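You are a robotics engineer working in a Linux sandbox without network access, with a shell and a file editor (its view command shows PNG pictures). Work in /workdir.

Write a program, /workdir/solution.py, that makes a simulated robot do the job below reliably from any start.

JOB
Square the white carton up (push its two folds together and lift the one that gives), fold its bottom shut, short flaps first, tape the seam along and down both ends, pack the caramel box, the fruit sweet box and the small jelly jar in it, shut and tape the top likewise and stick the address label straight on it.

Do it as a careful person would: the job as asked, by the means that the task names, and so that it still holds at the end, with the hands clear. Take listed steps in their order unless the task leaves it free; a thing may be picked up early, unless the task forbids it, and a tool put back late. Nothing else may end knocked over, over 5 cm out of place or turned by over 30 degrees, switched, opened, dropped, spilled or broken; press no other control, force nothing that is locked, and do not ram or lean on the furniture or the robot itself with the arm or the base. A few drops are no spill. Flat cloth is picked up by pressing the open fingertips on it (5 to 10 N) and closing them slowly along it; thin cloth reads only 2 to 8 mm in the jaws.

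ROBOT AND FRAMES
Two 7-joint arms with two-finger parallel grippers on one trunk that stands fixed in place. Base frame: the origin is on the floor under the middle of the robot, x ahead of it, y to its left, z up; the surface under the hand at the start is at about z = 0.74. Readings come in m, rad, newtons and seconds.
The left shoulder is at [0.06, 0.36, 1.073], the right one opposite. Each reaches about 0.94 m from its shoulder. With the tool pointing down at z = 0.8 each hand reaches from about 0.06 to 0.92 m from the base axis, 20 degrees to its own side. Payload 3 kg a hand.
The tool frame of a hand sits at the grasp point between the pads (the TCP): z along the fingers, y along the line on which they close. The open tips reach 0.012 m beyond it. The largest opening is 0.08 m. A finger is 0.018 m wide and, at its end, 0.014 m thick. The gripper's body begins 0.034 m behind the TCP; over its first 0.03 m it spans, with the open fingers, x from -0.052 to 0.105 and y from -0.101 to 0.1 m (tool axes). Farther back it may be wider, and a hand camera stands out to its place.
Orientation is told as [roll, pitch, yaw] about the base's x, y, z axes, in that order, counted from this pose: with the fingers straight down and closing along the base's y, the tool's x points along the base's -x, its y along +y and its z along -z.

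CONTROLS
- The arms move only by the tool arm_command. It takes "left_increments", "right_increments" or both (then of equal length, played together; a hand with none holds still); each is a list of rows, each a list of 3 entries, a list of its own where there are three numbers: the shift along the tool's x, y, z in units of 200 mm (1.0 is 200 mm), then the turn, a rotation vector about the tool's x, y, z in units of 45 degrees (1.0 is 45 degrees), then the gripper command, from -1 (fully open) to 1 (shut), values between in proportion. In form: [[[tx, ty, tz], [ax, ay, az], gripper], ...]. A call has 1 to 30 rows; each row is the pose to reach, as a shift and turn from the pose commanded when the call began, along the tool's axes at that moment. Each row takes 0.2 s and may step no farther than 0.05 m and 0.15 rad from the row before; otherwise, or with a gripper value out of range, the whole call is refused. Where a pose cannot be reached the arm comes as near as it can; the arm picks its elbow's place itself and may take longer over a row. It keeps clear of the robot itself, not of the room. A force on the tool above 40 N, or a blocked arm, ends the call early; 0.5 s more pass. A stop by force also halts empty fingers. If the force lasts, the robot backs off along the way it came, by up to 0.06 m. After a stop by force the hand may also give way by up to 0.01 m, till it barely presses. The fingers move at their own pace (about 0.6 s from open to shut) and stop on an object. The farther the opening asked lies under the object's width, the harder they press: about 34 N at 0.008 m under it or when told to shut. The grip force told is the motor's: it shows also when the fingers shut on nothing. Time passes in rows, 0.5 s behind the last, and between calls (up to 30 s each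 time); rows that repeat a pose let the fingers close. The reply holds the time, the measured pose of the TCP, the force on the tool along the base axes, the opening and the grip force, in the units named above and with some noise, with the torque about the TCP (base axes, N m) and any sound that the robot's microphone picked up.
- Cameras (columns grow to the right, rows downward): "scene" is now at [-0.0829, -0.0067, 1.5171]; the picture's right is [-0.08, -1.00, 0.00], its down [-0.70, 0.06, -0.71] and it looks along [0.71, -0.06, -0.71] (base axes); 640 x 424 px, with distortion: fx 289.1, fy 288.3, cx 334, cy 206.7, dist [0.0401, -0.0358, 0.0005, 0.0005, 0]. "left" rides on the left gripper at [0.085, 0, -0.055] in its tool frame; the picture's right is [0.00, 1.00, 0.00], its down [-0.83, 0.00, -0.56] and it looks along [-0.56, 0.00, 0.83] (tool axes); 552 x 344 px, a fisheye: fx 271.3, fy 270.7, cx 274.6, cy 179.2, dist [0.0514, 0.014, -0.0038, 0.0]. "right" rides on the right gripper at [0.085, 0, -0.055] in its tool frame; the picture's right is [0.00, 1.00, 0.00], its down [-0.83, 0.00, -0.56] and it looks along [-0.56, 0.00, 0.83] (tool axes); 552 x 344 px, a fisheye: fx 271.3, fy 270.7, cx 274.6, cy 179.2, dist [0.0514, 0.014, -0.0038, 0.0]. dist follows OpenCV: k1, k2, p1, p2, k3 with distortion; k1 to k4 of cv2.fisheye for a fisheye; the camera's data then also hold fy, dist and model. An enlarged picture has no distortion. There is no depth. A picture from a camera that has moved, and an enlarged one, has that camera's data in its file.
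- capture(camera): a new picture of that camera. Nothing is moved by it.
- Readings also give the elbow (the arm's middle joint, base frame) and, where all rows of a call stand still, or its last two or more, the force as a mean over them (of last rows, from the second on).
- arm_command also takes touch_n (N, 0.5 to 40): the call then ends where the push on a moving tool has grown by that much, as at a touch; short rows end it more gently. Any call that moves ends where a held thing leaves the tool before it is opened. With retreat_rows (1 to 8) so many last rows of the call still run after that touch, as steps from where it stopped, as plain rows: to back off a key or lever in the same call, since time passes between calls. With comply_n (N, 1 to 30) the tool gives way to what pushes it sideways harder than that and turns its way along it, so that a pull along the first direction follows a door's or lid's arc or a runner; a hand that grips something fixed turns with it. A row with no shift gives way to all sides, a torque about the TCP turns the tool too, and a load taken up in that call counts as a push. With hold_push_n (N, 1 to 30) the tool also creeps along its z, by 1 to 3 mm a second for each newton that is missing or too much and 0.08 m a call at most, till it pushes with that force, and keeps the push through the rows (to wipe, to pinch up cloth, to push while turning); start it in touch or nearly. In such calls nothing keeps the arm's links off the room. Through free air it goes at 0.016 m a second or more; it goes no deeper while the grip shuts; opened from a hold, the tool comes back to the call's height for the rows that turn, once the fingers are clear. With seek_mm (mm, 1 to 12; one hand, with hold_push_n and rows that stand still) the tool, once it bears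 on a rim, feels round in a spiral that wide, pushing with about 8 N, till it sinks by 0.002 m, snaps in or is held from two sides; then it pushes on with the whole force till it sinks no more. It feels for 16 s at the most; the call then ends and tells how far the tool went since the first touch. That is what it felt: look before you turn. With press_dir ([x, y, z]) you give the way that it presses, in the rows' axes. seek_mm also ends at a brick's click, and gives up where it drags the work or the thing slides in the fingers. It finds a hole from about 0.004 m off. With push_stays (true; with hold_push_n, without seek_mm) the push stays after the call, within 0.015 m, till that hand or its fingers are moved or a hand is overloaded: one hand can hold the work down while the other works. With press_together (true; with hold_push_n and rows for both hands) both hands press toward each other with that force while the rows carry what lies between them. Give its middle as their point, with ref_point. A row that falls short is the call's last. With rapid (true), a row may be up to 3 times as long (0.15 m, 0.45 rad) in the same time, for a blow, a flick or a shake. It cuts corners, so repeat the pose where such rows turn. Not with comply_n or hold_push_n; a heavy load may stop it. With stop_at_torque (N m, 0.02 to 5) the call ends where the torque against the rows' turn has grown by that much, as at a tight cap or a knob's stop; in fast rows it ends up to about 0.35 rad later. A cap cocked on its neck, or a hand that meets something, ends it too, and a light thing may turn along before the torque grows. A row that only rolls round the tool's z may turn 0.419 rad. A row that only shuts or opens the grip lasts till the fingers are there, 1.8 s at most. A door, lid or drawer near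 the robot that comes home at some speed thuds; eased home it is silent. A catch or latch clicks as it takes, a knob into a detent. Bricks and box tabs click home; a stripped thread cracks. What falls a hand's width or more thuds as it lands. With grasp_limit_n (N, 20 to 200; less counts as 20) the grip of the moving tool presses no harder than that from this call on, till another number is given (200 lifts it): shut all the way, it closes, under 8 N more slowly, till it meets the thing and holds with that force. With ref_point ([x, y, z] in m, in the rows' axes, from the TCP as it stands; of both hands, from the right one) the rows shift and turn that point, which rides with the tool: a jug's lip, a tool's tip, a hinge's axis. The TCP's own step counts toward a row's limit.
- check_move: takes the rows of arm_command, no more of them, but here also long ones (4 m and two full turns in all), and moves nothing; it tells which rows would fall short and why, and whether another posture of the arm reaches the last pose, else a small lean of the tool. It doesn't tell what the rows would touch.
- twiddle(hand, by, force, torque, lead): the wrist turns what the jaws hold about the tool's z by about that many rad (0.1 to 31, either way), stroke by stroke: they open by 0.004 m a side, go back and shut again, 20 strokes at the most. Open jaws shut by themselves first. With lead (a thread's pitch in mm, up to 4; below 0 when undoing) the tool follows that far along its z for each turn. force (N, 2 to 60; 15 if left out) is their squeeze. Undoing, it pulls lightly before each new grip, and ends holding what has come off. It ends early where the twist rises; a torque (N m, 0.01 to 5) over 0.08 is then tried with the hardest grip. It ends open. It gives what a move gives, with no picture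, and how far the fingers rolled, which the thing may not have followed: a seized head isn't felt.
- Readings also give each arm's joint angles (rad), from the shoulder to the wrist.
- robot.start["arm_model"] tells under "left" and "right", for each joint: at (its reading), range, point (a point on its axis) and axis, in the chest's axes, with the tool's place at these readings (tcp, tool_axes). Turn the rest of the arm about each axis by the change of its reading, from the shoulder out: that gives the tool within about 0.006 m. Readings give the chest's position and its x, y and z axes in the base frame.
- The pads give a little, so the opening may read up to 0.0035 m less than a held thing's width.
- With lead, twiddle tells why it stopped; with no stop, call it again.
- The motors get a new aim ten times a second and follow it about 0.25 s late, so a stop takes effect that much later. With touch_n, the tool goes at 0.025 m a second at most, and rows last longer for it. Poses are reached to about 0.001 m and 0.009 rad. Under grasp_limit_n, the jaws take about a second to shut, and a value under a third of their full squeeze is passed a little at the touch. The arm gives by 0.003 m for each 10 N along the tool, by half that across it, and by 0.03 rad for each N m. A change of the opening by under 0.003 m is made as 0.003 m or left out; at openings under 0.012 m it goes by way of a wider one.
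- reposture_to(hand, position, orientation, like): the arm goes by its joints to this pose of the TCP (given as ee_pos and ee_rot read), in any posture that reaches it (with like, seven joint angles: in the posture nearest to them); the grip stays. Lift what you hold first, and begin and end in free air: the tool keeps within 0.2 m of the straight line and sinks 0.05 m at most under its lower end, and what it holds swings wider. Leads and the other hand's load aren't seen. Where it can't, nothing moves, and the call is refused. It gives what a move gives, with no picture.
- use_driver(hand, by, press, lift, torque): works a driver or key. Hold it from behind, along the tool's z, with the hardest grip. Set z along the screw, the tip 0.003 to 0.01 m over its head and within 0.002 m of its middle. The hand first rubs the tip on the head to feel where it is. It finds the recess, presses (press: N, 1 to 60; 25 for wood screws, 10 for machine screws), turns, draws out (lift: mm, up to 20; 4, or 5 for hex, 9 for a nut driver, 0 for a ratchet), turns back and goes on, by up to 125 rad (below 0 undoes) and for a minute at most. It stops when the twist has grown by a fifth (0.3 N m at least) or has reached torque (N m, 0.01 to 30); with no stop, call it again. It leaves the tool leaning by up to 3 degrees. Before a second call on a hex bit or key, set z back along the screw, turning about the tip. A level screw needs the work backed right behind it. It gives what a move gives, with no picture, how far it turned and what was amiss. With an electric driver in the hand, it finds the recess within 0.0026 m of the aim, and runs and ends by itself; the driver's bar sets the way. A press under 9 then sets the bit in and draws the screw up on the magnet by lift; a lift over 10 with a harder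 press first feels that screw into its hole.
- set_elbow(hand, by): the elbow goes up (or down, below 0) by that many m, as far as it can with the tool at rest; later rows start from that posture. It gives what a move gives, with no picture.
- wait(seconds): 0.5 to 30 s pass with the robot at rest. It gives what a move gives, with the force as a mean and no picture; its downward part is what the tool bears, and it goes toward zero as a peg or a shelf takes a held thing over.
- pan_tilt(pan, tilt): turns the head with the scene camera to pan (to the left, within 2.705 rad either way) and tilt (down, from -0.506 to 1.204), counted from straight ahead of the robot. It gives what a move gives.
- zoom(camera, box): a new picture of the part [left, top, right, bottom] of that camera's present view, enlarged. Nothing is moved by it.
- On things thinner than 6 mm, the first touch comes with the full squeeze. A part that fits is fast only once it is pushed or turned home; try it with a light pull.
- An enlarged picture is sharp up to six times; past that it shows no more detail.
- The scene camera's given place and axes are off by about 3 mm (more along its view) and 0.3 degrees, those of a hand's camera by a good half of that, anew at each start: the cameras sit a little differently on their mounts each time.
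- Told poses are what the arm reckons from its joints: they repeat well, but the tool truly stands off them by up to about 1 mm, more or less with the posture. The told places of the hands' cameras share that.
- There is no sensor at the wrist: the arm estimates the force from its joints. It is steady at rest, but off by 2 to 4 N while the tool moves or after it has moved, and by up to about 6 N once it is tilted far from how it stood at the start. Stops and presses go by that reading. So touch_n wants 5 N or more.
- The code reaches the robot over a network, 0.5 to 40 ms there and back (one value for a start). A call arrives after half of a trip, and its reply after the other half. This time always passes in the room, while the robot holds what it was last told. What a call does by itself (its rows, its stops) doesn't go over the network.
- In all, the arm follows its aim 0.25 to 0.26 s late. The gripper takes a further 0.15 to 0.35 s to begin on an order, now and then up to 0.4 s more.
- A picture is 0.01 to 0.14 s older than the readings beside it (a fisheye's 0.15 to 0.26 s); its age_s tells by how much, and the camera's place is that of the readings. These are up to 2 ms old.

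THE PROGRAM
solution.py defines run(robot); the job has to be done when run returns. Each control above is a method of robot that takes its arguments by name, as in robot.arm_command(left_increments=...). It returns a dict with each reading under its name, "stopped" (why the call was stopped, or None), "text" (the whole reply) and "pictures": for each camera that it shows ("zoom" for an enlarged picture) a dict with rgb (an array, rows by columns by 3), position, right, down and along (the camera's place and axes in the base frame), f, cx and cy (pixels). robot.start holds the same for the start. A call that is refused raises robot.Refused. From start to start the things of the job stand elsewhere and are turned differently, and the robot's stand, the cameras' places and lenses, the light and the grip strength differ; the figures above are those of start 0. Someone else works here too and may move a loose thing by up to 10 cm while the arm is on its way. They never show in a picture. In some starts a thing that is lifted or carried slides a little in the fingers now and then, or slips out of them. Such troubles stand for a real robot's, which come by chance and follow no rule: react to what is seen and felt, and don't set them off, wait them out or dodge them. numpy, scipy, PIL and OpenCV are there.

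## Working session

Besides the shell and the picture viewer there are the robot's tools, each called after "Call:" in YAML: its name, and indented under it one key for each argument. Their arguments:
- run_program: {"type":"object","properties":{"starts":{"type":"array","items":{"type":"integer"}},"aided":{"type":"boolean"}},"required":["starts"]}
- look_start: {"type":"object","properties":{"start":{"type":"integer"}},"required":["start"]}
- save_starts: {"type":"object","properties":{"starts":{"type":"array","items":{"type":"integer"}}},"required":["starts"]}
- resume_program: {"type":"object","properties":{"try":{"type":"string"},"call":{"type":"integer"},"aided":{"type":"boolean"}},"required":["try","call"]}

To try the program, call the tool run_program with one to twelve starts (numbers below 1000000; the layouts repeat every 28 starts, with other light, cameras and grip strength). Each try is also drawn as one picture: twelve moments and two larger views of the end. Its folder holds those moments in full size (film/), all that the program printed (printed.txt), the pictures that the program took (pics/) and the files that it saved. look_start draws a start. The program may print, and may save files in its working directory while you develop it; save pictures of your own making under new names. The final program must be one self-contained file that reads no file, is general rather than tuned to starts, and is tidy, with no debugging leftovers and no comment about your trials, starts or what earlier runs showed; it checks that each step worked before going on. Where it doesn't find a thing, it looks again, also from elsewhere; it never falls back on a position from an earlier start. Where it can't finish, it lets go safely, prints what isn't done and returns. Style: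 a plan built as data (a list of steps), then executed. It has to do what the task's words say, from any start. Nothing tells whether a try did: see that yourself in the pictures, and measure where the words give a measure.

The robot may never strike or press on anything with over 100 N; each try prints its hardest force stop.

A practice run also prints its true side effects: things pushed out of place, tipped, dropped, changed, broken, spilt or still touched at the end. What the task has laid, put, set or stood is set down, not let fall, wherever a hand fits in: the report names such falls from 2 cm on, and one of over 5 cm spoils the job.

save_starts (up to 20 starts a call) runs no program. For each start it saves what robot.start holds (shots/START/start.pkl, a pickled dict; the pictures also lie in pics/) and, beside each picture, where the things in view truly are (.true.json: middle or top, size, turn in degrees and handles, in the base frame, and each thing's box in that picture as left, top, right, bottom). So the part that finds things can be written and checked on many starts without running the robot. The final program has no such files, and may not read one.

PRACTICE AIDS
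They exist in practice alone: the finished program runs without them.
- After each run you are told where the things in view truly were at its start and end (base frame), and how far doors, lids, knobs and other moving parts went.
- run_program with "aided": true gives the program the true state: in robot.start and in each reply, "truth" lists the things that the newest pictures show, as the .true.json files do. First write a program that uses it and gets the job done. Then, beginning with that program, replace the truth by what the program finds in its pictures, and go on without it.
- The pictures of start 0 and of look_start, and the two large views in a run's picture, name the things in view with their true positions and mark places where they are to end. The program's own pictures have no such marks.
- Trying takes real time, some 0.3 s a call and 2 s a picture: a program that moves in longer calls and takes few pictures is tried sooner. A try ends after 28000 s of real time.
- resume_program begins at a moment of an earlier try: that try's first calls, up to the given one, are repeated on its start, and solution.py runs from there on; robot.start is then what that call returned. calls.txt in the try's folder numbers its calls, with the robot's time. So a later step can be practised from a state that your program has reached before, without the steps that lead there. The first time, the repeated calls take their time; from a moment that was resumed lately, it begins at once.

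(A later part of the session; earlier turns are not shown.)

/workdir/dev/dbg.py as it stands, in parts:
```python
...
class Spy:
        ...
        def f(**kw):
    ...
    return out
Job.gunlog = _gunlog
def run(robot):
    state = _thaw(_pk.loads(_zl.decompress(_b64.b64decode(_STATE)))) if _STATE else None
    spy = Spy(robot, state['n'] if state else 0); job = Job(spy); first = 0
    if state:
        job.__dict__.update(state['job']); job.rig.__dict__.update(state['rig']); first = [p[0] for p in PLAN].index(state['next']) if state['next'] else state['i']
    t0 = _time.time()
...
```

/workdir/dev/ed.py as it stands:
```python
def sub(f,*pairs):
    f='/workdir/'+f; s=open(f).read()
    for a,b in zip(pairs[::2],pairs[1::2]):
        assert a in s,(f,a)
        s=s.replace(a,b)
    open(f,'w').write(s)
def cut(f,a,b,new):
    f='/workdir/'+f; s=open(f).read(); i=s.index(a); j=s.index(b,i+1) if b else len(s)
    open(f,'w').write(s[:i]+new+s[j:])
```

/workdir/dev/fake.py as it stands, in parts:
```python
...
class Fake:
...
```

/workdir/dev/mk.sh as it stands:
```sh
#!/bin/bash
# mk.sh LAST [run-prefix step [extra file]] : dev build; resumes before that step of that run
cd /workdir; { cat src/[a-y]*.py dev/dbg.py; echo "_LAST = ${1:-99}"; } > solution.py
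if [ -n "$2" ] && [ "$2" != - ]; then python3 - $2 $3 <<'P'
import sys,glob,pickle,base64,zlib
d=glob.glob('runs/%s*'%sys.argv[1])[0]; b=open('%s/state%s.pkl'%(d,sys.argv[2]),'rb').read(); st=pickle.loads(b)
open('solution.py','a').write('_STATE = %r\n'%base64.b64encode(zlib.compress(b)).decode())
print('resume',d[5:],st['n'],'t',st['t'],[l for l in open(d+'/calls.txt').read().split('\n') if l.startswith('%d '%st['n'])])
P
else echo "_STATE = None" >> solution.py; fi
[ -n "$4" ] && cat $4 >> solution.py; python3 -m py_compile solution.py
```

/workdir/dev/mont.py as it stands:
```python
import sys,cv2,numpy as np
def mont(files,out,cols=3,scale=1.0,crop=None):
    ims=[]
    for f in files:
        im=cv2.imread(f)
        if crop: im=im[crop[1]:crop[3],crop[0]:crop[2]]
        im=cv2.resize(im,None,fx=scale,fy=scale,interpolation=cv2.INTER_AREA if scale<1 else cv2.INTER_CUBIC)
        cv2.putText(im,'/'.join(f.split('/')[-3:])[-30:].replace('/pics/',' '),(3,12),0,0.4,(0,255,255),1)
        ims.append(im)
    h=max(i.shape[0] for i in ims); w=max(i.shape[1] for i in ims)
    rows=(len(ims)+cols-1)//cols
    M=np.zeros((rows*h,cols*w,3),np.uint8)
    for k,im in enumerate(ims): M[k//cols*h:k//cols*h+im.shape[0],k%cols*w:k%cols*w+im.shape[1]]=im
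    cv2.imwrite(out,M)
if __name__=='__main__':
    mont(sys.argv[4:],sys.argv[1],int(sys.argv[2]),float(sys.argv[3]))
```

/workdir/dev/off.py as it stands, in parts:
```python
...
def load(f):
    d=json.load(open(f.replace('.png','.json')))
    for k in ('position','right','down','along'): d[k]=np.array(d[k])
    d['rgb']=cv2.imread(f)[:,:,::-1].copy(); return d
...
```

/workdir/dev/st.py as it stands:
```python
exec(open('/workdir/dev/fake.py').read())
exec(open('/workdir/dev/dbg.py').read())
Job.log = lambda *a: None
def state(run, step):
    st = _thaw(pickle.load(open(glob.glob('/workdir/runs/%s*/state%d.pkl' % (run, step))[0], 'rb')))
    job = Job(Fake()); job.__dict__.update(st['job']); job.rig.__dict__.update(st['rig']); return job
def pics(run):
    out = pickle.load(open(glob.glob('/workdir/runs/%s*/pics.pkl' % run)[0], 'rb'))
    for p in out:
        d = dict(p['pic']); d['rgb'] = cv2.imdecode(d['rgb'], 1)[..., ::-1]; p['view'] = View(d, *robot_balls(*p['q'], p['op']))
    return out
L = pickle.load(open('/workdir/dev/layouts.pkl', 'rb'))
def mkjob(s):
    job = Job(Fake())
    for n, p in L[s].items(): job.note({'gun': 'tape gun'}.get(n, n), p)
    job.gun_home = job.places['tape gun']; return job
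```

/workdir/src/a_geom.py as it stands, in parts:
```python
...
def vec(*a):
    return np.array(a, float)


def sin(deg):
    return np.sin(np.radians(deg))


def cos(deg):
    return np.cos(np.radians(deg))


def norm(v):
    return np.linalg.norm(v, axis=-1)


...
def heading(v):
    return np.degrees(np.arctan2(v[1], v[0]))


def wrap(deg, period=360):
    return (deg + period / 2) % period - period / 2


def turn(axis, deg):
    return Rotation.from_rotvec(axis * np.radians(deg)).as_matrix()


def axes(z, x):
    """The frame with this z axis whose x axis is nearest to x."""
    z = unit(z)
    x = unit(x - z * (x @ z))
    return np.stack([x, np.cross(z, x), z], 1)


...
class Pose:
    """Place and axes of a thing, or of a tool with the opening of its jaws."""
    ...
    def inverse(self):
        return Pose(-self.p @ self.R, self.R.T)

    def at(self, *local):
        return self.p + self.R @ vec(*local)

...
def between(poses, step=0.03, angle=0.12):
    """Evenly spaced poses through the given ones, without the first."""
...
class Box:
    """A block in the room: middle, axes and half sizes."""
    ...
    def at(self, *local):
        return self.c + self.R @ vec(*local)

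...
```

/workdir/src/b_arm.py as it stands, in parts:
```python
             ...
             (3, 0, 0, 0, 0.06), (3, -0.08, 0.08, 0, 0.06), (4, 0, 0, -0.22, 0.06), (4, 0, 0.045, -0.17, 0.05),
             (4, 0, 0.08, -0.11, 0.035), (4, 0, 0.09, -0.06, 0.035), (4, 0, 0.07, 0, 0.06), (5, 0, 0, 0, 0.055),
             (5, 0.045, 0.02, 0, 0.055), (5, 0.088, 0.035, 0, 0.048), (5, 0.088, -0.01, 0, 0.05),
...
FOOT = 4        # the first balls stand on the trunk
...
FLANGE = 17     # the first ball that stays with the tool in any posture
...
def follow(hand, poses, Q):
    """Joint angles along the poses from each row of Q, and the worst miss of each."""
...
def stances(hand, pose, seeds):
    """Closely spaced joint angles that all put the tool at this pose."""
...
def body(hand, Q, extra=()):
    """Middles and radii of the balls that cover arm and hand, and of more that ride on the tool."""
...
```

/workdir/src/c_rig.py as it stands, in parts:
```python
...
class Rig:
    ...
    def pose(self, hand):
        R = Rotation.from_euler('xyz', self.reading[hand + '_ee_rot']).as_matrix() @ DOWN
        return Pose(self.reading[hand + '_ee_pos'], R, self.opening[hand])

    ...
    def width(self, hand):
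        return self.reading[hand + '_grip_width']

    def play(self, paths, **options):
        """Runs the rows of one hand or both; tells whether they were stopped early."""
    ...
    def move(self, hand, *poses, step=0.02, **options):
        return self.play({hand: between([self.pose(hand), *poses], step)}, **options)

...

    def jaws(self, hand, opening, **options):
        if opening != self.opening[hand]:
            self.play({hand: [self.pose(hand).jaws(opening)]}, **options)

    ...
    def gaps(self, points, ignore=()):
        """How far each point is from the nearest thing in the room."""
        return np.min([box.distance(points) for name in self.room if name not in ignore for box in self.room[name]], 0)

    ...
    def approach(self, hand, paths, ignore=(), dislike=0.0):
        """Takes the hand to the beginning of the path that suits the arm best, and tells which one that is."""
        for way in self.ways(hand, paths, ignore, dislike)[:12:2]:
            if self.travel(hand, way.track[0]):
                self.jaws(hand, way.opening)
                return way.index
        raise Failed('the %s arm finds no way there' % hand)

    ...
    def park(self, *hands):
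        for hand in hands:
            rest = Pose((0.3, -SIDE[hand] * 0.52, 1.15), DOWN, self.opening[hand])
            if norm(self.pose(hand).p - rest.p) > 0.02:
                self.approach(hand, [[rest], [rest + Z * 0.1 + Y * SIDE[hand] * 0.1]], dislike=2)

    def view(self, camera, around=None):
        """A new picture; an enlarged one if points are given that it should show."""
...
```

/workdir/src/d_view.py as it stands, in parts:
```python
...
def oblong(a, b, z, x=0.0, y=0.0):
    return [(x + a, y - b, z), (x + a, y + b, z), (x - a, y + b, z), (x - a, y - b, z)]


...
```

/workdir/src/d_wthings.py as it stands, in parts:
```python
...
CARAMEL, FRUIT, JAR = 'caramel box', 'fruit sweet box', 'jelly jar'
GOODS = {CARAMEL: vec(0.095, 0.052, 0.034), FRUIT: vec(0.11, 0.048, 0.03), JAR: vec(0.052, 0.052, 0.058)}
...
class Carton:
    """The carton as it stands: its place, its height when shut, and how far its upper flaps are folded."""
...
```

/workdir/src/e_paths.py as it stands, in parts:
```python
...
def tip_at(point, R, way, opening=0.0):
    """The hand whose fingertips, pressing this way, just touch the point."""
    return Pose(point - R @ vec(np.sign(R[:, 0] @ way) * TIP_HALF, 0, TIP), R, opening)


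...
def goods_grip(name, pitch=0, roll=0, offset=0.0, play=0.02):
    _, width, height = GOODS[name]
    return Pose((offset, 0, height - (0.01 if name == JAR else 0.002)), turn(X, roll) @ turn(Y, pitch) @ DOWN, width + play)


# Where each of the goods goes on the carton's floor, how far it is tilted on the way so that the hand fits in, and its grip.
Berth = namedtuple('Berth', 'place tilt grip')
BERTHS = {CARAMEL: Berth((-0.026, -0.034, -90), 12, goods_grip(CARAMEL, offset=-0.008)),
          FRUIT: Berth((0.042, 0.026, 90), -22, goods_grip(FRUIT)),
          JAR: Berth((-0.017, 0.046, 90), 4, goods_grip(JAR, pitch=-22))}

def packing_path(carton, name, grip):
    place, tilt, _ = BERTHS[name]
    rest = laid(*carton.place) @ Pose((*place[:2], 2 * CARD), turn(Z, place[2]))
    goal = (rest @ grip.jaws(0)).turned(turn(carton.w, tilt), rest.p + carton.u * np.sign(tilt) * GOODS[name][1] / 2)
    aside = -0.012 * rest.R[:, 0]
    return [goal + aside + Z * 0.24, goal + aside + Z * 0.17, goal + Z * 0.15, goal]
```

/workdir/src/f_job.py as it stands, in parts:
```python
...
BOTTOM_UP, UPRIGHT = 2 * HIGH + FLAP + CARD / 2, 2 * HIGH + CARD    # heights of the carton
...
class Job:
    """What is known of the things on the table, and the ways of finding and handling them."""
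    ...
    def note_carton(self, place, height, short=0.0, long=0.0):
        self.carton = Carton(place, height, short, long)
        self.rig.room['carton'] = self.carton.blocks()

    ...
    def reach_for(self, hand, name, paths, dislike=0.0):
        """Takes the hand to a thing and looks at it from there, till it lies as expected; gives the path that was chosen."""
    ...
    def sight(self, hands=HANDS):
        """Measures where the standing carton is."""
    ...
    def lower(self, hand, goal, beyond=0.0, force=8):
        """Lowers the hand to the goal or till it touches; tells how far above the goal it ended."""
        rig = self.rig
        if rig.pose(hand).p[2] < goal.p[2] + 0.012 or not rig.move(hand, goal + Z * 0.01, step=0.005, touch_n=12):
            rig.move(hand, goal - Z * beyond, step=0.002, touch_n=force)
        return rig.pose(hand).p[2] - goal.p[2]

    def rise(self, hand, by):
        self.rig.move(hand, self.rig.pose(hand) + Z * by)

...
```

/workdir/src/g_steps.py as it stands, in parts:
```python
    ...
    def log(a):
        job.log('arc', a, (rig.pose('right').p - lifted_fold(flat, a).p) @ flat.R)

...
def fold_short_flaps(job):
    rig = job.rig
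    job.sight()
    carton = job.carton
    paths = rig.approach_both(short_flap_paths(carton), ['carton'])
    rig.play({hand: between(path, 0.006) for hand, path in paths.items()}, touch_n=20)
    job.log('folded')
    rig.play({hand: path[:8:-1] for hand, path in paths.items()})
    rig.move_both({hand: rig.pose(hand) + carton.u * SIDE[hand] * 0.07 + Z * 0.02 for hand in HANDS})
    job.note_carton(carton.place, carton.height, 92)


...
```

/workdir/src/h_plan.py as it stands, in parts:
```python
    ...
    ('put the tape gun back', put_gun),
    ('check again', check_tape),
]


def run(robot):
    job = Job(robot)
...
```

```bash
cd /workdir; cat > /tmp/a.py <<'P'
exec(open('/workdir/dev/st.py').read())
job=Job(Fake()); rig=job.rig
B0=dict(BERTHS)
for place in ((0.59,0.054,-54),(0.54,0.06,-45),(0.68,0.06,-52),(0.6,0.24,-59),(0.6,-0.05,-66),(0.62,0.14,-38)):
 job.note_carton(place,UPRIGHT); rig.room['table']=[Box((1,0,0.64),np.eye(3),(0.6,1,0.1))]; out=[]
 for n in GOODS:
  for mir in (1,-1):
   for spin in (0,180):
    b=B0[n]; BERTHS[n]=Berth((b.place[0]*mir,*b.place[1:]),b.tilt*mir,b.grip)
    cc=Carton(vec(*place)+(0,0,spin),UPRIGHT)
    path=packing_path(cc,n,BERTHS[n].grip)
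    Q=stances('left',path[0],rig.seeds); tr,miss=follow('left',path[:1]+between(path,0.04),Q)
    g=[(rig.gaps(body('left',t)[0][:,FOOT:FLANGE])-body('left',t)[1][FOOT:FLANGE]).min(0) for t in tr[miss<1e-3]]
    g=max(g,key=min); out.append('%3.0f(%d)'%(1000*g.min(),g.argmin()+FOOT))
  out.append('|')
 print(place,*out)
P
python3 /tmp/a.py
```

```text
(0.59, 0.054, -54)  19(14)   1(15)  -4(15)  32(15) |  -9(15)  24(14)  34(14) -11(15) |  -2(14)  39(15) -14(14)  39(14) |
(0.54, 0.06, -45)  28(14)  -2(14) -10(15)  31(14) | -10(15)  37(14)  33(15) -15(15) |  -0(14)  39(14) -15(14)  39(15) |
(0.68, 0.06, -52)  14(15)  -1(14)  -6(15)  27(14) | -11(14)  17(14)  27(14) -16(15) | -11(14)  39(15) -18(15)  39(14) |
(0.6, 0.24, -59)  14(14)   7(15)   6(15)  21(14) |   5(15)  15(14)  23(14)   1(15) | -14(14)  40(14) -20(14)  39(14) |
(0.6, -0.05, -66)  14(14)   1(14)  -5(15)  26(14) | -11(15)  16(14)  26(14) -13(15) | -13(14)  39(15) -19(15)  39(14) |
(0.62, 0.14, -38)  26(14)  -1(14)  -8(15)  32(14) | -11(15)  30(14)  34(14) -15(15) |   0(14)  39(15) -15(14)  39(14) |
```

```bash
cd /workdir; python3 - <<'P'
exec(open('dev/ed.py').read())
sub('src/e_paths.py','(-0.026, -0.034, -90), 12','(0.024, 0.034, 90), -8','(0.042, 0.026, 90), -22','(-0.042, -0.026, -90), 22','(-0.017, 0.046, 90), 4','(0.017, -0.046, -90), -4')
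sub('src/b_arm.py','(4, 0, 0.07, 0, 0.06), (5, 0, 0, 0, 0.055)','(4, 0, 0.07, 0, 0.056), (5, 0, 0, 0, 0.052)')
P
dev/mk.sh 18 048 14
```

```text
resume 048_start0 278 t 552.0 ['278 552.0 s arm_command']
```

Call:
resume_program:
  try: "048_start0"
  call: 278
  aided: true

```text
start 0: the program ran to its end; ended at 770 s after 123 calls; force stops 2, the hardest at 60 N; side effects: gift carton back top is still touched; gift carton front top is still touched; picture: runs/049_start0/film.png
truly, at the start (base frame, m): white carton middle [0.647, 0.03, 0.742], turned -77.0 degrees; caramel box middle [0.574, 0.294, 0.757], turned -132.0 degrees; white carton inside top [0.601, 0.019, 0.828], turned -77.0 degrees; fruit sweet box middle [0.681, 0.316, 0.755], turned -108.0 degrees; small jelly jar middle [0.833, 0.338, 0.769], turned -159.0 degrees; address label middle [0.706, -0.485, 0.815], turned -97.0 degrees; white carton back bottom flap middle [0.59, -0.157, 0.752], turned to 0.0 degrees (shut 90.0, open 0.0); white carton back wall middle [0.684, -0.136, 0.752], turned to 178.0 degrees (shut 90.0, open 0.0); red tape gun middle [0.697, -0.328, 0.769], turned 4.0 degrees; white carton back top flap middle [0.778, -0.115, 0.752], turned to 0.0 degrees (shut 90.0, open 0.0); white carton front bottom flap middle [0.553, 0.009, 0.742], turned to 0.0 degrees (shut 90.0, open 0.0); white carton left bottom flap middle [0.549, 0.044, 0.749], turned to 0.0 degrees (shut 90.0, open 0.0); white carton left wall middle [0.639, 0.064, 0.749], turned to 2.0 degrees (shut 90.0, open 0.0); white carton front top flap middle [0.741, 0.051, 0.742], turned to 0.0 degrees (shut 90.0, open 0.0); white carton left top flap middle [0.729, 0.084, 0.749], turned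 to 0.0 degrees (shut 90.0, open 0.0); label feeder middle [0.732, -0.488, 0.777], turned -97.0 degrees
truly, at the end (base frame, m): white carton middle [0.662, 0.096, 0.795], turned -56.0 degrees; caramel box middle [0.632, 0.052, 0.763], turned -146.0 degrees; small jelly jar middle [0.557, 0.011, 0.774], turned 85.0 degrees; address label middle [0.706, -0.485, 0.815], turned -97.0 degrees; white carton back top flap middle [0.53, 0.004, 0.889], turned to 16.3 degrees (shut 90.0, open 0.0); white carton front top flap middle [0.657, 0.093, 0.891], turned to 7.9 degrees (shut 90.0, open 0.0); white carton back wall middle [0.52, -0.003, 0.795], turned to 90.9 degrees (shut 90.0, open 0.0); white carton left top flap middle [0.547, 0.113, 0.852], turned to 79.1 degrees (shut 90.0, open 0.0); white carton right top flap middle [0.635, -0.019, 0.84], turned to 96.1 degrees (shut 90.0, open 0.0); white carton back bottom flap middle [0.555, 0.021, 0.742], turned to 90.2 degrees (shut 90.0, open 0.0); white carton left wall middle [0.523, 0.148, 0.795], turned to 89.1 degrees (shut 90.0, open 0.0); white carton right bottom flap middle [0.634, -0.019, 0.746], turned to 89.9 degrees (shut 90.0, open 0.0); leaflet middle [1.045, 0.026, 0.873], turned -79.0 degrees; red tape gun middle [0.694, -0.306, 0.769], turned 3.0 degrees
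truly, parts that move: white carton back bottom flap turns from 90 (shut) to 0 (open) degrees: 0 at the start, 0 to 90.3 on the way, 90.2 at the end; white carton back wall turns from 90 (shut) to 0 (open) degrees: 178 at the start, 90.9 to 178 on the way, 90.9 at the end; white carton back top flap turns from 90 (shut) to 0 (open) degrees: 0 at the start, 0 to 16.3 on the way, 16.3 at the end; white carton front bottom flap turns from 90 (shut) to 0 (open) degrees: 0 at the start, 0 to 90.3 on the way, 90.2 at the end; white carton left bottom flap turns from 90 (shut) to 0 (open) degrees: 0 at the start, 0 to 91 on the way, 89.9 at the end; white carton left wall turns from 90 (shut) to 0 (open) degrees: 2 at the start, 2 to 89.1 on the way, 89.1 at the end; white carton front top flap turns from 90 (shut) to 0 (open) degrees: 0 at the start, -0.1 to 7.9 on the way, 7.9 at the end; white carton left top flap turns from 90 (shut) to 0 (open) degrees: 0 at the start, 0 to 140.3 on the way, 79.1 at the end
.6 0.8 0.5 0.7 -0.7] 0.93 ERR 0,1/-0.6 bb=90 fb=90 lb=90 rb=90 th=88.8 c=[0.59 0.054 0.795] yaw=-54.0 tilt=0.0
#363 entered F [-0. -0. -2.] [ 2. 2. -0.] bb=90 fb=90 rb=90 th=88.8 c=[0.59 0.054 0.795] yaw=-54.0 tilt=0.0
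#365 lowered -0.0014 F [-1. -2. -3.] [ 3. 2. -0.] bb=90 fb=90 lb=90 rb=90 th=88.8 c=[0.59 0.054 0.795] yaw=-54.0 tilt=0.0
#370 out [array([20., 36., 23.]), array([-46., -26., 22.]), array([ 14., -49., 35.])] F [ 1. -2. -1.] [ 3. 2. -1.] bb=90 fb=90 rb=90 th=88.8 c=[0.59 0.055 0.795] yaw=-53.8 tilt=0.0
== 17 fold the short top flaps #370 t=718 real 179
#376 sight [0.59 0.053] [-54.6 1. -0.6 0.4 1.4 0.5] 0.85 ERR 0,-1/-0.8 bb=90 lb=90 rb=90 th=88.8 c=[0.59 0.055 0.795] yaw=-53.8 tilt=0.0
#384 folded F [23. -1. 9.] [-17. -0. 2.] bb=90 fb=90 lb=90 rb=90 lt=140 rt=172 th=88.8 c=[0.586 0.06 0.795] yaw=-53.9 tilt=0.0
  STOP #385 stopped in row 3 (left hand): the force on the tool passed its limit at 43 N (the readings are from after the stop); the commanded pose is now the measured one
  STOP #386 stopped in row 3 (right hand): the force on the tool passed its limit at 60 N (the readings are from after the stop); the commanded pose is now the measured one
== 18 fold the long top flaps #386 t=749 real 210
#392 sight [0.592 0.047] [-56.2 1.3 -1.6 -0.7 2.6 0.8] 0.88 ERR -2,-3/-0.3 bb=90 fb=90 lb=90 rb=90 lt=79 rt=96 th=88.8 c=[0.595 0.05 0.795] yaw=-55.8 tilt=0.0
#400 folded F [-0. 1. -0.] [ 0. -3. 1.] bb=90 fb=90 lb=90 rb=90 bt=16 ft=8 lt=79 rt=96 th=89.1 c=[0.591 0.047 0.795] yaw=-56.0 tilt=0.0
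  REFUSED arm_command row 1 steps farther than a row can; nothing moved
ne 1629, in <lambda>
    (globals().get('attempt') or (lambda job, step, args: step(job, *args)))(job, step, args)
                                                          ~~~~^^^^^^^^^^^^
  File "solution.py", line 1386, in fold_long_flaps
    rig.play({hand: path[:7:-1] for hand, path in paths.items()})
    ~~~~~~~~^^^^^^^^^^^^^^^^^^^^^^^^^^^^^^^^^^^^^^^^^^^^^^^^^^^^^
  File "solution.py", line 295, in play
    self.reading = self.robot.arm_command(**rows, **options)
                   ~~~~~~~~~~~~~~~~~~~~~~^^^^^^^^^^^^^^^^^^^
  File "solution.py", line 1573, in f
    try: rep = getattr(s.r, n)(**kw)
               ~~~~~~~~~~~~~~~^^^^^^
           ~~~~~~~~~~~~^^
Refused: row 1 steps farther than a row can; nothing moved
```

```bash
cd /workdir; grep -e out -e lowered runs/049_start0/printed.txt | cut -c1-150;  python3 dev/mont.py view/m.png 4 0.7 $(ls runs/049*/pics/*left.png | grep -v -e 000_ | sed -n '2p;3p;6p;7p;10p;11p;12p;14p')
```

```text
#305 lowered -0.0011 F [-0. -1. -2.] [1. 0. 1.] bb=90 fb=90 lb=90 rb=90 th=88.8 c=[0.589 0.054 0.795] yaw=-53.8 tilt=0.0
#310 out [array([21., 37., 23.]), array([-326., 409., 15.]), array([-195., 380., 29.])] F [-2. -1. -1.] [ 0. 0. -1.] bb=90 fb=90 rb=90 th=88.8 c=[0.58
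#331 lowered -0.0012 F [-3. -2. -2.] [ 2. 2. -3.] bb=90 fb=90 lb=90 rb=90 th=88.8 c=[0.589 0.055 0.795] yaw=-53.8 tilt=0.0
#336 out [array([21., 36., 23.]), array([-41., -27., 22.]), array([-196., 378., 29.])] F [-1. -3. -2.] [ 3. 1. -1.] bb=90 fb=90 lb=90 th=88.8 c=[0.59 
#365 lowered -0.0014 F [-1. -2. -3.] [ 3. 2. -0.] bb=90 fb=90 lb=90 rb=90 th=88.8 c=[0.59 0.054 0.795] yaw=-54.0 tilt=0.0
#370 out [array([20., 36., 23.]), array([-46., -26., 22.]), array([ 14., -49., 35.])] F [ 1. -2. -1.] [ 3. 2. -1.] bb=90 fb=90 rb=90 th=88.8 c=[0.59 0
```

View /workdir/view/m.png

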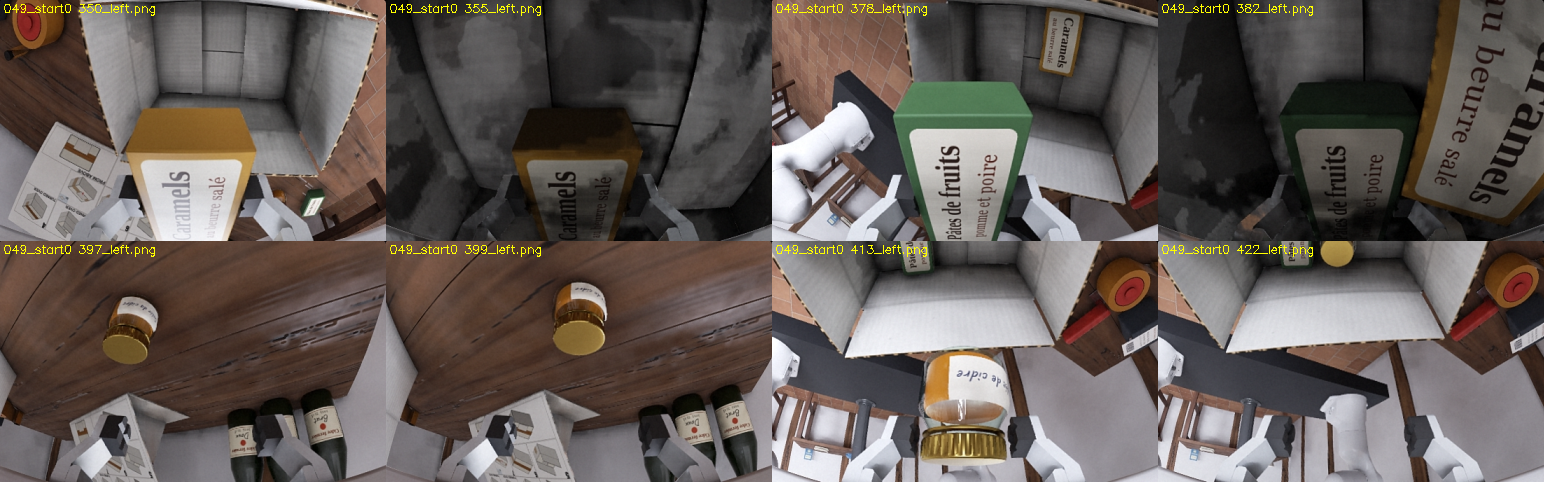

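```bash
cd /workdir; grep -e find runs/049_start0/printed.txt; for r in 037 039; do echo "--- $r"; awk '/^def run/,0' runs/${r}_*/solution.py | tail -42 | cut -c1-250; cat runs/${r}_*/printed.txt | grep -v "^\[" | cut -c1-160 | tail -14; done; python3 dev/mont.py view/m.png 5 0.55 $(ls runs/037*/pics/*.png runs/039*/pics/*.png | grep -v -e 000_ | tail -15)
```

```text
  find caramel box [ 0.584  0.479 -0.127] 0.94 1.00 ERR -2,-2/-0.1
  find fruit sweet box [ 0.734  0.556 45.501] 0.99 1.00 ERR 1,-2/-0.5
  find jelly jar [ 0.782  0.435 -0.   ] 1.00 1.00 ERR -3,1/0.0
  find jelly jar [ 0.763  0.373 -0.   ] 0.99 1.00 ERR -2,0/0.0
  find jelly jar [ 0.762  0.374 -0.001] 1.00 1.00 ERR -3,1/0.0
--- 037
def run(robot):
    robot, rig, c, d = lscene(robot)
    p = 35; s = np.cross(Z, d)
    rig.jaws('right', 0.03)
    ch = []
    for side in (1, -1):
        pin = Pose(c - d * 0.048 + Z * 0.002, axes(d * cos(p) - Z * sin(p), s * side), 0.03)
        f = rig.postures('right', [pin - d * 0.04, pin, pin - d * 0.1 + Z * 0.1], ['feeder'])
        if f: ch.append((f[0][0], side, f, pin))
    _, side, f, pin = min(ch); print(side, f[0][0], f[0][1][0])
    rig.travel('right', f)
    rig.reading = robot.pan_tilt(pan=-0.7, tilt=0.75)
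    eye = c - d * 0.06 + s * 0.3 + Z * 0.06; al = unit(c - d * 0.06 - eye)
    R = axes(al, Z) @ turn(Y, 34.25)
    if 1: R = axes(al, -Z) @ turn(Y, 34.25)
    rig.approach('left', [Pose(eye - R @ vec(0.085, 0, -0.055), R, 0.08)])
    rig.move('right', pin, step=0.005); lsay(rig, 'at'); zoomat(rig, 'left', c - d * 0.03, 0.07)
    rig.jaws('right', 0); lsay(rig, 'shut'); zoomat(rig, 'left', c - d * 0.03, 0.07)
    for k in (0.01, 0.03, 0.06, 0.1):
        rig.move('right', pin.jaws(0) - d * k * 0.8 + Z * k * 0.6, step=0.004); lsay(rig, 'pull %.2f' % k); zoomat(rig, 'left', c - d * (0.03 + k / 2), 0.08)
    zoomat(rig, 'right', rig.pose('right').p + d * 0.04, 0.06)
1 0.8740331438440061 [ 1.00817014 -0.69945832 -1.98059756  2.65022455  2.48126331  0.36829894 -2.05819837]
  reposture off by 0.03 [ 0.39 -0.21 -0.62  2.3   1.09  0.75 -0.89] [0.363, -0.202, -0.59, 2.3, 1.091, 0.756, -0.888]
  reposture off by 0.07 [ 0.77 -0.45 -1.47  2.46  2.05  0.5  -1.74] [0.745, -0.384, -1.459, 2.47, 2.053, 0.564, -1.705]
  reposture off by 0.10 [ 1.01 -0.7  -1.98  2.65  2.48  0.37 -2.06] [1.044, -0.635, -1.995, 2.667, 2.435, 0.414, -1.962]
at F [-2.  -2.1  0.3] w 0.0297 [ 0.4281 -0.5902  0.817 ] [{'centre': [0.476, -0.594, 0.815], 'size': [0.076, 0.114, 0.0], 'yaw': -94.0, 'tilt': 0, 'foot_top_z':
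shut F [-3.1 -0.7 16.8] w 0.0086 [ 0.4282 -0.5901  0.8215] [{'centre': [0.477, -0.594, 0.818], 'size': [0.076, 0.114, 0.0], 'yaw': -94.0, 'tilt': 0, 'foot_top_z
pull 0.01 F [ 9.8 -0.8 16.1] w 0.0068 [ 0.4262 -0.5903  0.8233] [{'centre': [0.473, -0.594, 0.83], 'size': [0.076, 0.114, 0.0], 'yaw': -94.0, 'tilt': 25, 'foot_
pull 0.03 F [-1.9 -1.5  0.8] w 0.0004 [ 0.3983 -0.5885  0.8308] [{'centre': [0.448, -0.593, 0.821], 'size': [0.076, 0.114, 0.0], 'yaw': -94.0, 'tilt': 18, 'foot
pull 0.06 F [-0.7 -1.7  0.3] w 0.0004 [ 0.3808 -0.5882  0.8528] [{'centre': [0.43, -0.593, 0.835], 'size': [0.076, 0.114, 0.0], 'yaw': -94.0, 'tilt': 19, 'foot_
pull 0.10 F [-2.  -2.1 -0.4] w 0.0004 [ 0.3474 -0.5842  0.8768] [{'centre': [0.385, -0.588, 0.839], 'size': [0.076, 0.114, 0.0], 'yaw': -94.0, 'tilt': 48, 'foot
--- 039
def run(robot):
    robot, rig, c, d = lscene(robot); rig.opening['right'] = 0
    s = np.cross(Z, d); goal = vec(0.58, -0.2, 0.754); e = goal + d * 0.057
    def lay(a3, a2, p, op=0):
        v = lambda a: d * cos(a) - Z * sin(a)
        return Pose(e - 0.038 * v(a3) - 0.038 * v(a2) - 0.029 * v(p), axes(v(p), s), op)
    eye = goal - d * 0.03 + s * 0.3 + Z * 0.12; al = unit(goal + Z * 0.02 - eye)
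    R = axes(al, -Z) @ turn(Y, 34.25)
    rig.approach('left', [Pose(eye - R @ vec(0.085, 0, -0.055) + Z * 0.04, R, 0.08)])
    K = [(53, 48, 35), (25, 48, 45), (0, 40, 52), (0, 20, 58), (0, 2, 62)]
    rig.approach('right', [lay(*K[0]) + Z * 0.03] + [lay(*k) for k in K])
    for k in K:
        rig.move('right', lay(*k), step=0.004); zoomat(rig, 'left', goal + Z * 0.02, 0.06);  rig.reading = robot.wait(seconds=0.5); lsay(rig, 'lay %s' % (k,))
    rig.jaws('right', 0.012); lsay(rig, 'open'); zoomat(rig, 'left', goal + Z * 0.02, 0.06)
    t = rig.pose('right')
    rig.move('right', t - t.R[:, 2] * 0.03 - d * 0.01, step=0.003); lsay(rig, 'back'); zoomat(rig, 'left', goal + Z * 0.02, 0.06)
    rig.move('right', t - t.R[:, 2] * 0.06 - d * 0.04, step=0.003); lsay(rig, 'back'); zoomat(rig, 'left', goal + Z * 0.02, 0.06)
  reposture off by 0.04 [ 0.57 -0.55 -1.38  2.73  1.67  0.25 -1.87] [0.585, -0.588, -1.391, 2.728, 1.653, 0.208, -1.876]
  reposture off by 0.05 [ 0.64 -0.13 -0.86  2.57 -0.41  0.38 -1.84] [0.59, -0.122, -0.813, 2.567, -0.4, 0.374, -1.85]
  reposture off by 0.05 [ 0.68  0.15 -0.51  2.46 -1.8   0.47 -1.82] [0.726, 0.159, -0.559, 2.454, -1.806, 0.461, -1.806]
lay (53, 48, 35) F [-1.9 -2.4  0.1] w 0.0004 [ 0.5644 -0.2     0.8285] [{'centre': [0.604, -0.205, 0.792], 'size': [0.076, 0.114, 0.0], 'yaw': -94.0, 'tilt': 45
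lay (25, 48, 45) F [ 0.3 -0.8  0.2] w 0.0004 [ 0.5567 -0.198   0.8194] [{'centre': [0.6, -0.203, 0.787], 'size': [0.076, 0.114, 0.0], 'yaw': -94.0, 'tilt': 37, 
lay (0, 40, 52) F [-1.  -0.2  0.1] w 0.0004 [ 0.5519 -0.1979  0.8016] [{'centre': [0.598, -0.203, 0.779], 'size': [0.076, 0.114, 0.0], 'yaw': -94.0, 'tilt': 25,
lay (0, 20, 58) F [-1.8 -1.9 -0.6] w 0.0004 [ 0.5479 -0.1972  0.7918] [{'centre': [0.594, -0.203, 0.774], 'size': [0.076, 0.114, 0.0], 'yaw': -95.0, 'tilt': 13,
lay (0, 2, 62) F [ 2.4 -2.6  6. ] w 0.0004 [ 0.5491 -0.1982  0.7826] [{'centre': [0.594, -0.203, 0.769], 'size': [0.076, 0.114, 0.0], 'yaw': -93.0, 'tilt': 1, '
open F [-0.1 -0.7  0.6] w 0.0123 [ 0.549  -0.1978  0.7828] [{'centre': [0.591, -0.202, 0.769], 'size': [0.076, 0.114, 0.0], 'yaw': -93.0, 'tilt': 0, 'foot_top_z
back F [ 0.3 -1.8  0.2] w 0.0123 [ 0.5237 -0.1968  0.8066] [{'centre': [0.572, -0.203, 0.754], 'size': [0.076, 0.114, 0.0], 'yaw': -96.0, 'tilt': 0, 'foot_top_z
back F [-0.7 -1.8  0.7] w 0.0123 [ 0.4807 -0.1931  0.8358] [{'centre': [0.572, -0.203, 0.754], 'size': [0.076, 0.114, 0.0], 'yaw': -96.0, 'tilt': 0, 'foot_top_z
```

View /workdir/view/m.png

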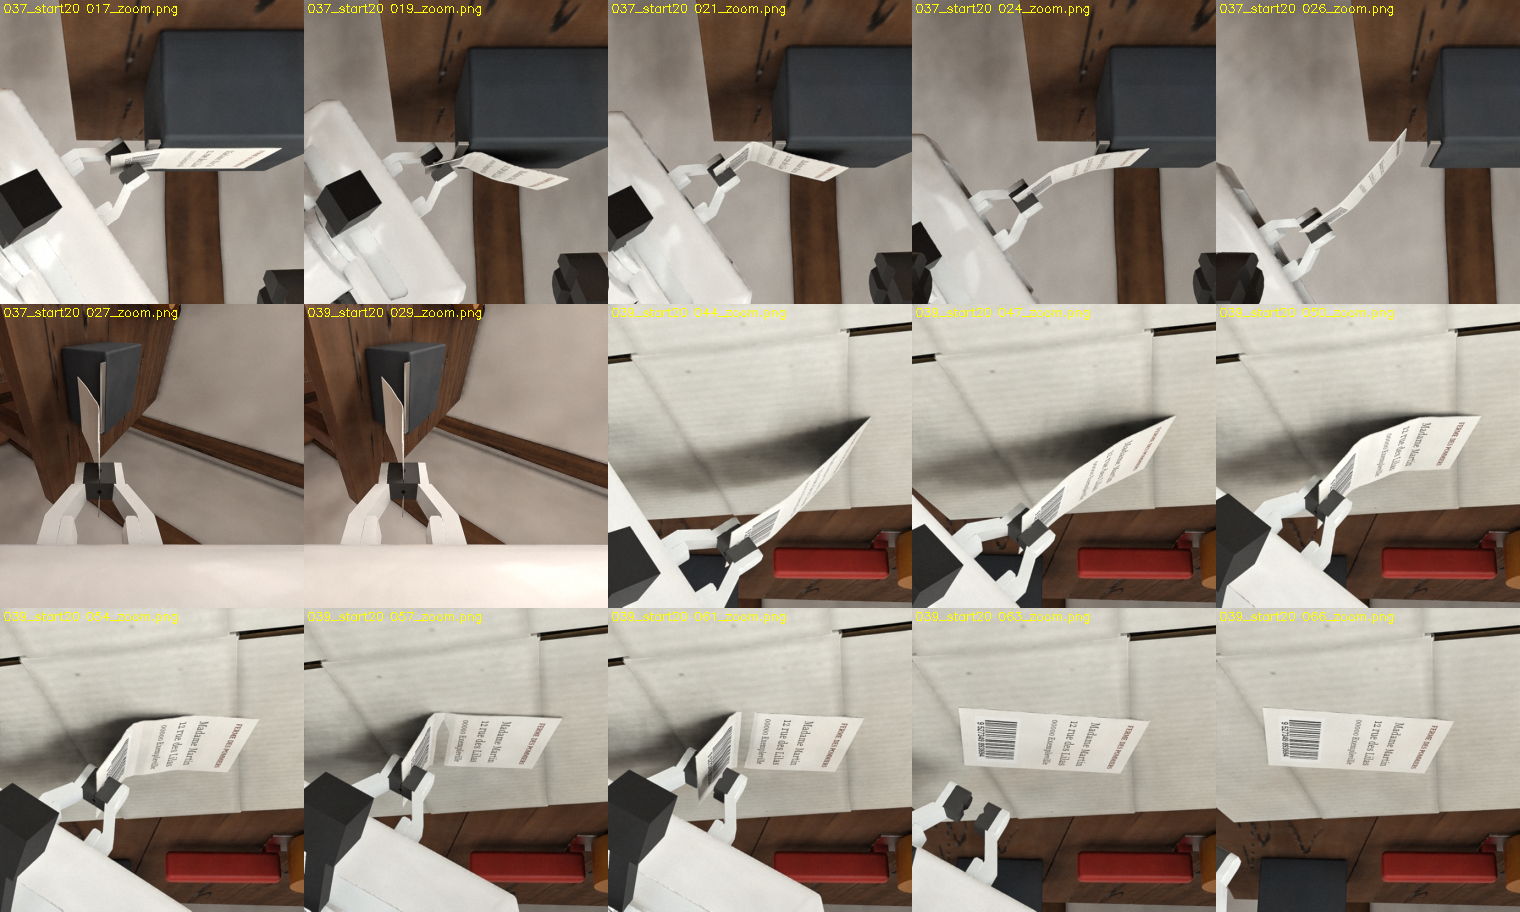

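```bash
cd /workdir; python3 - <<'P'
exec(open('dev/ed.py').read())
sub('src/e_paths.py',"(0.024, 0.034, 90), -8,","(0.026, 0.035, 90), -9, 0,","(-0.042, -0.026, -90), 22,","(-0.036, -0.026, -90), 22, -0.006,","(0.017, -0.046, -90), -4,","(0.018, -0.046, -90), -4, 0,",
"'place tilt grip'","'place tilt detour grip'","place, tilt, _ = BERTHS","place, tilt, detour, _ = BERTHS","(0.01 if name == JAR else 0.002)","(0.005 if name == JAR else 0.002)",
"""    aside = -0.012 * rest.R[:, 0]
    return [goal + aside + Z * 0.24, goal + aside + Z * 0.17, goal + Z * 0.15, goal]
""","""    entry, aside = goal + carton.u * detour, -0.012 * rest.R[:, 0]
    return [entry + aside + Z * 0.24, entry + aside + Z * 0.17, entry + Z * 0.15, entry + Z * 0.008, goal + Z * 0.007, goal]


def pinch_path(label, side):
    \"\"\"The open fingers go round the free end of the label and lift it; shut, they draw it off the feeder.\"\"\"
    pinch = label @ Pose((-0.048, 0, 0.077), axes(vec(cos(35), 0, -sin(35)), side * Y), 0.03)
    return [pinch + label.R @ vec(x, 0, z) for x, z in ((-0.06, 0.11), (-0.04, 0.01), (0, 0), (0.004, 0.016), (-0.06, 0.11))]


def label_path(goal, side):
    \"\"\"Lays the label, far end first, so that its middle comes to lie at the goal.\"\"\"
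    def down(angle):
        return vec(cos(angle), 0, -sin(angle))

    lay = [goal @ Pose(0.063 * X - 0.038 * (down(far) + down(middle)) - 0.029 * down(near), axes(down(near), side * Y))
           for far, middle, near in ((53, 48, 35), (25, 48, 45), (0, 40, 52), (0, 20, 58), (0, 4, 62))]
    return [lay[0] + Z * 0.05, *lay, lay[-1] - lay[-1].R[:, 2] * 0.05 - goal.R[:, 0] * 0.025]
""")
sub('src/c_rig.py','    def jaws(','''    def retrace(self, paths):
        """Takes the hands back along their paths from where they are now."""
        nearest = {hand: np.argmin([norm(pose.p - self.pose(hand).p) for pose in path]) for hand, path in paths.items()}
        self.play({hand: between([self.pose(hand), *path[nearest[hand]::-1]]) for hand, path in paths.items()})

    def jaws(''')
sub('src/g_steps.py',"rig.play({hand: path[:8:-1] for","rig.retrace({hand: path[9:] for","rig.play({hand: path[:7:-1] for","rig.retrace({hand: path[8:] for")
open('src/g_steps.py','a').write('''def take_label(job):
    rig = job.rig
    _, (over, before, pinch, lifted, away) = job.reach_for('right', 'label', lambda label: [pinch_path(label, side) for side in (1, -1)])
    rig.move('right', over, before)
    rig.move('right', pinch, lifted, step=0.004, touch_n=8)
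    rig.jaws('right', 0, grasp_limit_n=200)
    job.log('pinched', rig.width('right'), job.labellog())
    rig.move('right', away.jaws(0), step=0.005)
    job.log('drawn', rig.width('right'), job.labellog())
    rig.load['right'] = [(x, 0, z, 0.03) for x in (-0.015, 0.015) for z in (0.035, 0.08)]


def stick_label(job):
    rig = job.rig
    job.sight(['left'])
    rig.park('left')
    goals = [job.carton.pose @ Pose((0, -0.043, 0), turn(Z, yaw)) for yaw in (0, 180)]
    paths = [label_path(goal, side) for goal in goals for side in (1, -1)]
    index = rig.approach('right', paths, ['carton'])
    over, *lay, away = paths[index]
    job.log('over', index, job.labellog())
    rig.view('scene')
    rig.view('scene', [rig.pose('right').at(0, 0, 0.05) + vec(*p) for p in oblong(0.1, 0.1, 0)])
    rig.view('right')
    rig.move('right', over, *lay, step=0.004)
    job.log('laid')
    rig.jaws('right', 0.012)
    rig.move('right', away.jaws(0.012), step=0.003)
    rig.load['right'] = []


def press_label(job):
    rig, carton = job.rig, job.carton
    paths = [[tip_at(carton.at(along, -0.043, height), axes(-Z, s * carton.u), -Z, 0.03) for along in (-0.038, 0, 0.038) for height in (0.015, 0)]
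             for s in (1, -1)]
    path = paths[rig.approach('right', [[path[0] + Z * 0.1, *path] for path in paths], ['carton'])]
    for over, touch in zip(path[::2], path[1::2]):
        rig.move('right', over)
        job.log('pressed', job.lower('right', touch, 0.004))
        rig.move('right', over)
    job.rise('right', 0.1)
    job.sight()
    t = rig.robot.now['address label']
    job.log('label', carton.pose.inverse().at(*t['centre']), wrap(t['yaw'] - carton.place[2], 90), t)


''')
sub('src/h_plan.py',"""    ('check again', check_tape),
""","""    ('check again', check_tape),
    ('take the label', take_label),
    ('stick the label on', stick_label),
    ('press the label down', press_label),
""")
sub('dev/dbg.py',"Job.gunlog = _gunlog\n","""Job.gunlog = _gunlog
def _labellog(job):
    t = job.rig.robot.now.get('address label')
    return '' if t is None else '%s yaw %.0f tilt %s' % ((1000 * job.rig.pose('right').inverse().at(*t['centre'])).round(0), wrap(t['yaw'] - heading(job.rig.pose('right').R[:, 0]), 180), t.get('tilt'))
Job.labellog = _labellog
""")
P
dev/mk.sh 99 048 14
```

```text
resume 048_start0 278 t 552.0 ['278 552.0 s arm_command']
```

Call:
resume_program:
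  try: "048_start0"
  call: 278
  aided: true

```text
start 0: the program ran to its end; ended at 876 s after 171 calls; force stops 1, the hardest at 49 N; side effects: gift gun is still touched; picture: runs/050_start0/film.png
truly, at the start (base frame, m): white carton middle [0.647, 0.03, 0.742], turned -77.0 degrees; caramel box middle [0.574, 0.294, 0.757], turned -132.0 degrees; white carton inside top [0.601, 0.019, 0.828], turned -77.0 degrees; fruit sweet box middle [0.681, 0.316, 0.755], turned -108.0 degrees; small jelly jar middle [0.833, 0.338, 0.769], turned -159.0 degrees; address label middle [0.706, -0.485, 0.815], turned -97.0 degrees; white carton back bottom flap middle [0.59, -0.157, 0.752], turned to 0.0 degrees (shut 90.0, open 0.0); white carton back wall middle [0.684, -0.136, 0.752], turned to 178.0 degrees (shut 90.0, open 0.0); red tape gun middle [0.697, -0.328, 0.769], turned 4.0 degrees; white carton back top flap middle [0.778, -0.115, 0.752], turned to 0.0 degrees (shut 90.0, open 0.0); white carton front bottom flap middle [0.553, 0.009, 0.742], turned to 0.0 degrees (shut 90.0, open 0.0); white carton left bottom flap middle [0.549, 0.044, 0.749], turned to 0.0 degrees (shut 90.0, open 0.0); white carton left wall middle [0.639, 0.064, 0.749], turned to 2.0 degrees (shut 90.0, open 0.0); white carton front top flap middle [0.741, 0.051, 0.742], turned to 0.0 degrees (shut 90.0, open 0.0); white carton left top flap middle [0.729, 0.084, 0.749], turned to 0.0 degrees (shut 90.0, open 0.0); label feeder middle [0.732, -0.488, 0.777], turned -97.0 degrees
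truly, at the end (base frame, m): white carton middle [0.625, 0.108, 0.795], turned -38.0 degrees; caramel box middle [0.613, 0.055, 0.763], turned -130.0 degrees; small jelly jar middle [0.553, 0.003, 0.774], turned 104.0 degrees; address label middle [0.706, -0.485, 0.815], turned -97.0 degrees; red tape gun middle [0.525, 0.142, 0.954], turned -53.0 degrees; white carton front top flap middle [0.626, 0.109, 0.891], turned to -0.8 degrees (shut 90.0, open 0.0); white carton left top flap middle [0.509, 0.089, 0.845], turned to 89.1 degrees (shut 90.0, open 0.0); white carton left wall middle [0.476, 0.115, 0.795], turned to 90.2 degrees (shut 90.0, open 0.0); white carton right top flap middle [0.633, -0.008, 0.843], turned to 91.5 degrees (shut 90.0, open 0.0); white carton right bottom flap middle [0.633, -0.008, 0.745], turned to 89.7 degrees (shut 90.0, open 0.0); white carton back wall middle [0.517, -0.028, 0.795], turned to 89.8 degrees (shut 90.0, open 0.0); white carton back top flap middle [0.519, -0.025, 0.891], turned to 4.0 degrees (shut 90.0, open 0.0)
truly, parts that move: white carton back bottom flap turns from 90 (shut) to 0 (open) degrees: 0 at the start, 0 to 90.3 on the way, 90.2 at the end; white carton back wall turns from 90 (shut) to 0 (open) degrees: 178 at the start, 89.8 to 178 on the way, 89.8 at the end; white carton back top flap turns from 90 (shut) to 0 (open) degrees: 0 at the start, 0 to 13.8 on the way, 4 at the end; white carton front bottom flap turns from 90 (shut) to 0 (open) degrees: 0 at the start, 0 to 90.2 on the way, 90.2 at the end; white carton left bottom flap turns from 90 (shut) to 0 (open) degrees: 0 at the start, 0 to 90 on the way, 89.9 at the end; white carton left wall turns from 90 (shut) to 0 (open) degrees: 2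 at the start, 2 to 90.2 on the way, 90.2 at the end; white carton front top flap turns from 90 (shut) to 0 (open) degrees: 0 at the start, -0.8 to 6.9 on the way, -0.8 at the end; white carton left top flap turns from 90 (shut) to 0 (open) degrees: 0 at the start, 0 to 138.4 on the way, 89.1 at the end
5] yaw=-51.1 tilt=0.0
#422 sight [0.589 0.057] [-53.2 2.6 -0. 0.6 -1.2 -2.1] 0.65 ERR -5,-4/-2.1 rb=90 bt=4 lt=78 rt=91 th=89.0 c=[0.594 0.06 0.795] yaw=-51.1 tilt=0.1
#432 held rol [164. 0. -55.] w=22.1 off [-1. -1. 0.] F [ 1. -0. 17.] [ 2. 1. -6.] rb=90 bt=4 lt=78 rt=91 th=89.0 c=[0.594 0.06 0.795] yaw=-51.1 tilt=0.1
#433 leg 0 rol [138. 0. -55.] w=22.1 off [-1. -1. 1.] F [ 1. -0. 17.] [ 5. 1. -5.] rb=90 bt=4 lt=78 rt=91 th=89.0 c=[0.594 0.06 0.795] yaw=-51.1 tilt=0.1
#434 sunk -0.0017 rol [138. -0. -57.] w=22.1 off [-1. -1. 0.] F [ 1. -0. 18.] [ 7. 2. -6.] rb=90 bt=4 lt=78 rt=91 th=89.0 c=[0.594 0.06 0.795] yaw=-51.1 tilt=0.1
#435 leg 1 rol [133. 0. -6.] w=22.3 off [-1. 1. 0.] F [ 0. 0. 18.] [ 9. 2. -6.] rb=90 bt=4 lt=78 rt=91 th=89.0 c=[0.593 0.06 0.795] yaw=-51.2 tilt=0.1
#436 leg 2 rol [112. -0. 13.] w=22.1 off [-0. -1. 1.] F [ 0. 0. 18.] [ 1. 1. -6.] rb=90 bt=4 lt=78 rt=91 th=89.0 c=[0.594 0.06 0.795] yaw=-51.1 tilt=0.1
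#437 sunk 0.0052 rol [112. -0. 8.] w=22.1 off [ 0. -1. 0.] F [ 1. 1. 17.] [ 2. -0. -6.] rb=90 bt=4 lt=78 rt=91 th=89.0 c=[0.594 0.06 0.795] yaw=-51.1 tilt=0.1
#438 leg 3 rol [41. -0. -5.] w=22.1 off [-1. -1. 1.] F [ 1. 0. 18.] [ 3. -1. -6.] rb=90 bt=4 lt=78 rt=99 th=89.0 c=[0.594 0.06 0.795] yaw=-51.1 tilt=0.1
#444 steady 3 F [ 1. -2. -4.] [ 1. 0. -4.] rb=90 bt=4 lt=78 rt=99 th=90.2 c=[0.571 0.04 0.795] yaw=-38.2 tilt=0.0
#445 sunk 0.0008 rol [41. -0. -6.] w=22.1 off [-1. -1. 0.] F [-1. -3. -1.] [ 2. 0. -3.] rb=90 bt=4 lt=78 rt=100 th=90.2 c=[0.571 0.04 0.795] yaw=-38.2 tilt=0.0
  REFUSED arm_command row 1 steps farther than a row can; nothing moved
^^^^^^^^^^^^^^^^^^^^^^^^^^^^^^^^^^^^^^^^^^^^^^^^^^^^^^^^^^^^^^^^^^^^^^^^^^^^^^^^^^^^^^^^^^^^^^^^^^^^^^^^^^^^^^
  File "solution.py", line 321, in press
    return self.play({hand: path}, hold_push_n=force, press_dir=(way @ self.pose(hand).R).tolist(), **options)
           ~~~~~~~~~^^^^^^^^^^^^^^^^^^^^^^^^^^^^^^^^^^^^^^^^^^^^^^^^^^^^^^^^^^^^^^^^^^^^^^^^^^^^^^^^^^^^^^^^^^
  File "solution.py", line 295, in play
    self.reading = self.robot.arm_command(**rows, **options)
                   ~~~~~~~~~~~~~~~~~~~~~~^^^^^^^^^^^^^^^^^^^
  File "solution.py", line 1643, in f
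    try: rep = getattr(s.r, n)(**kw)
               ~~~~~~~~~~~~~~~^^^^^^
           ~~~~~~~~~~~~^^
Refused: row 1 steps farther than a row can; nothing moved
```

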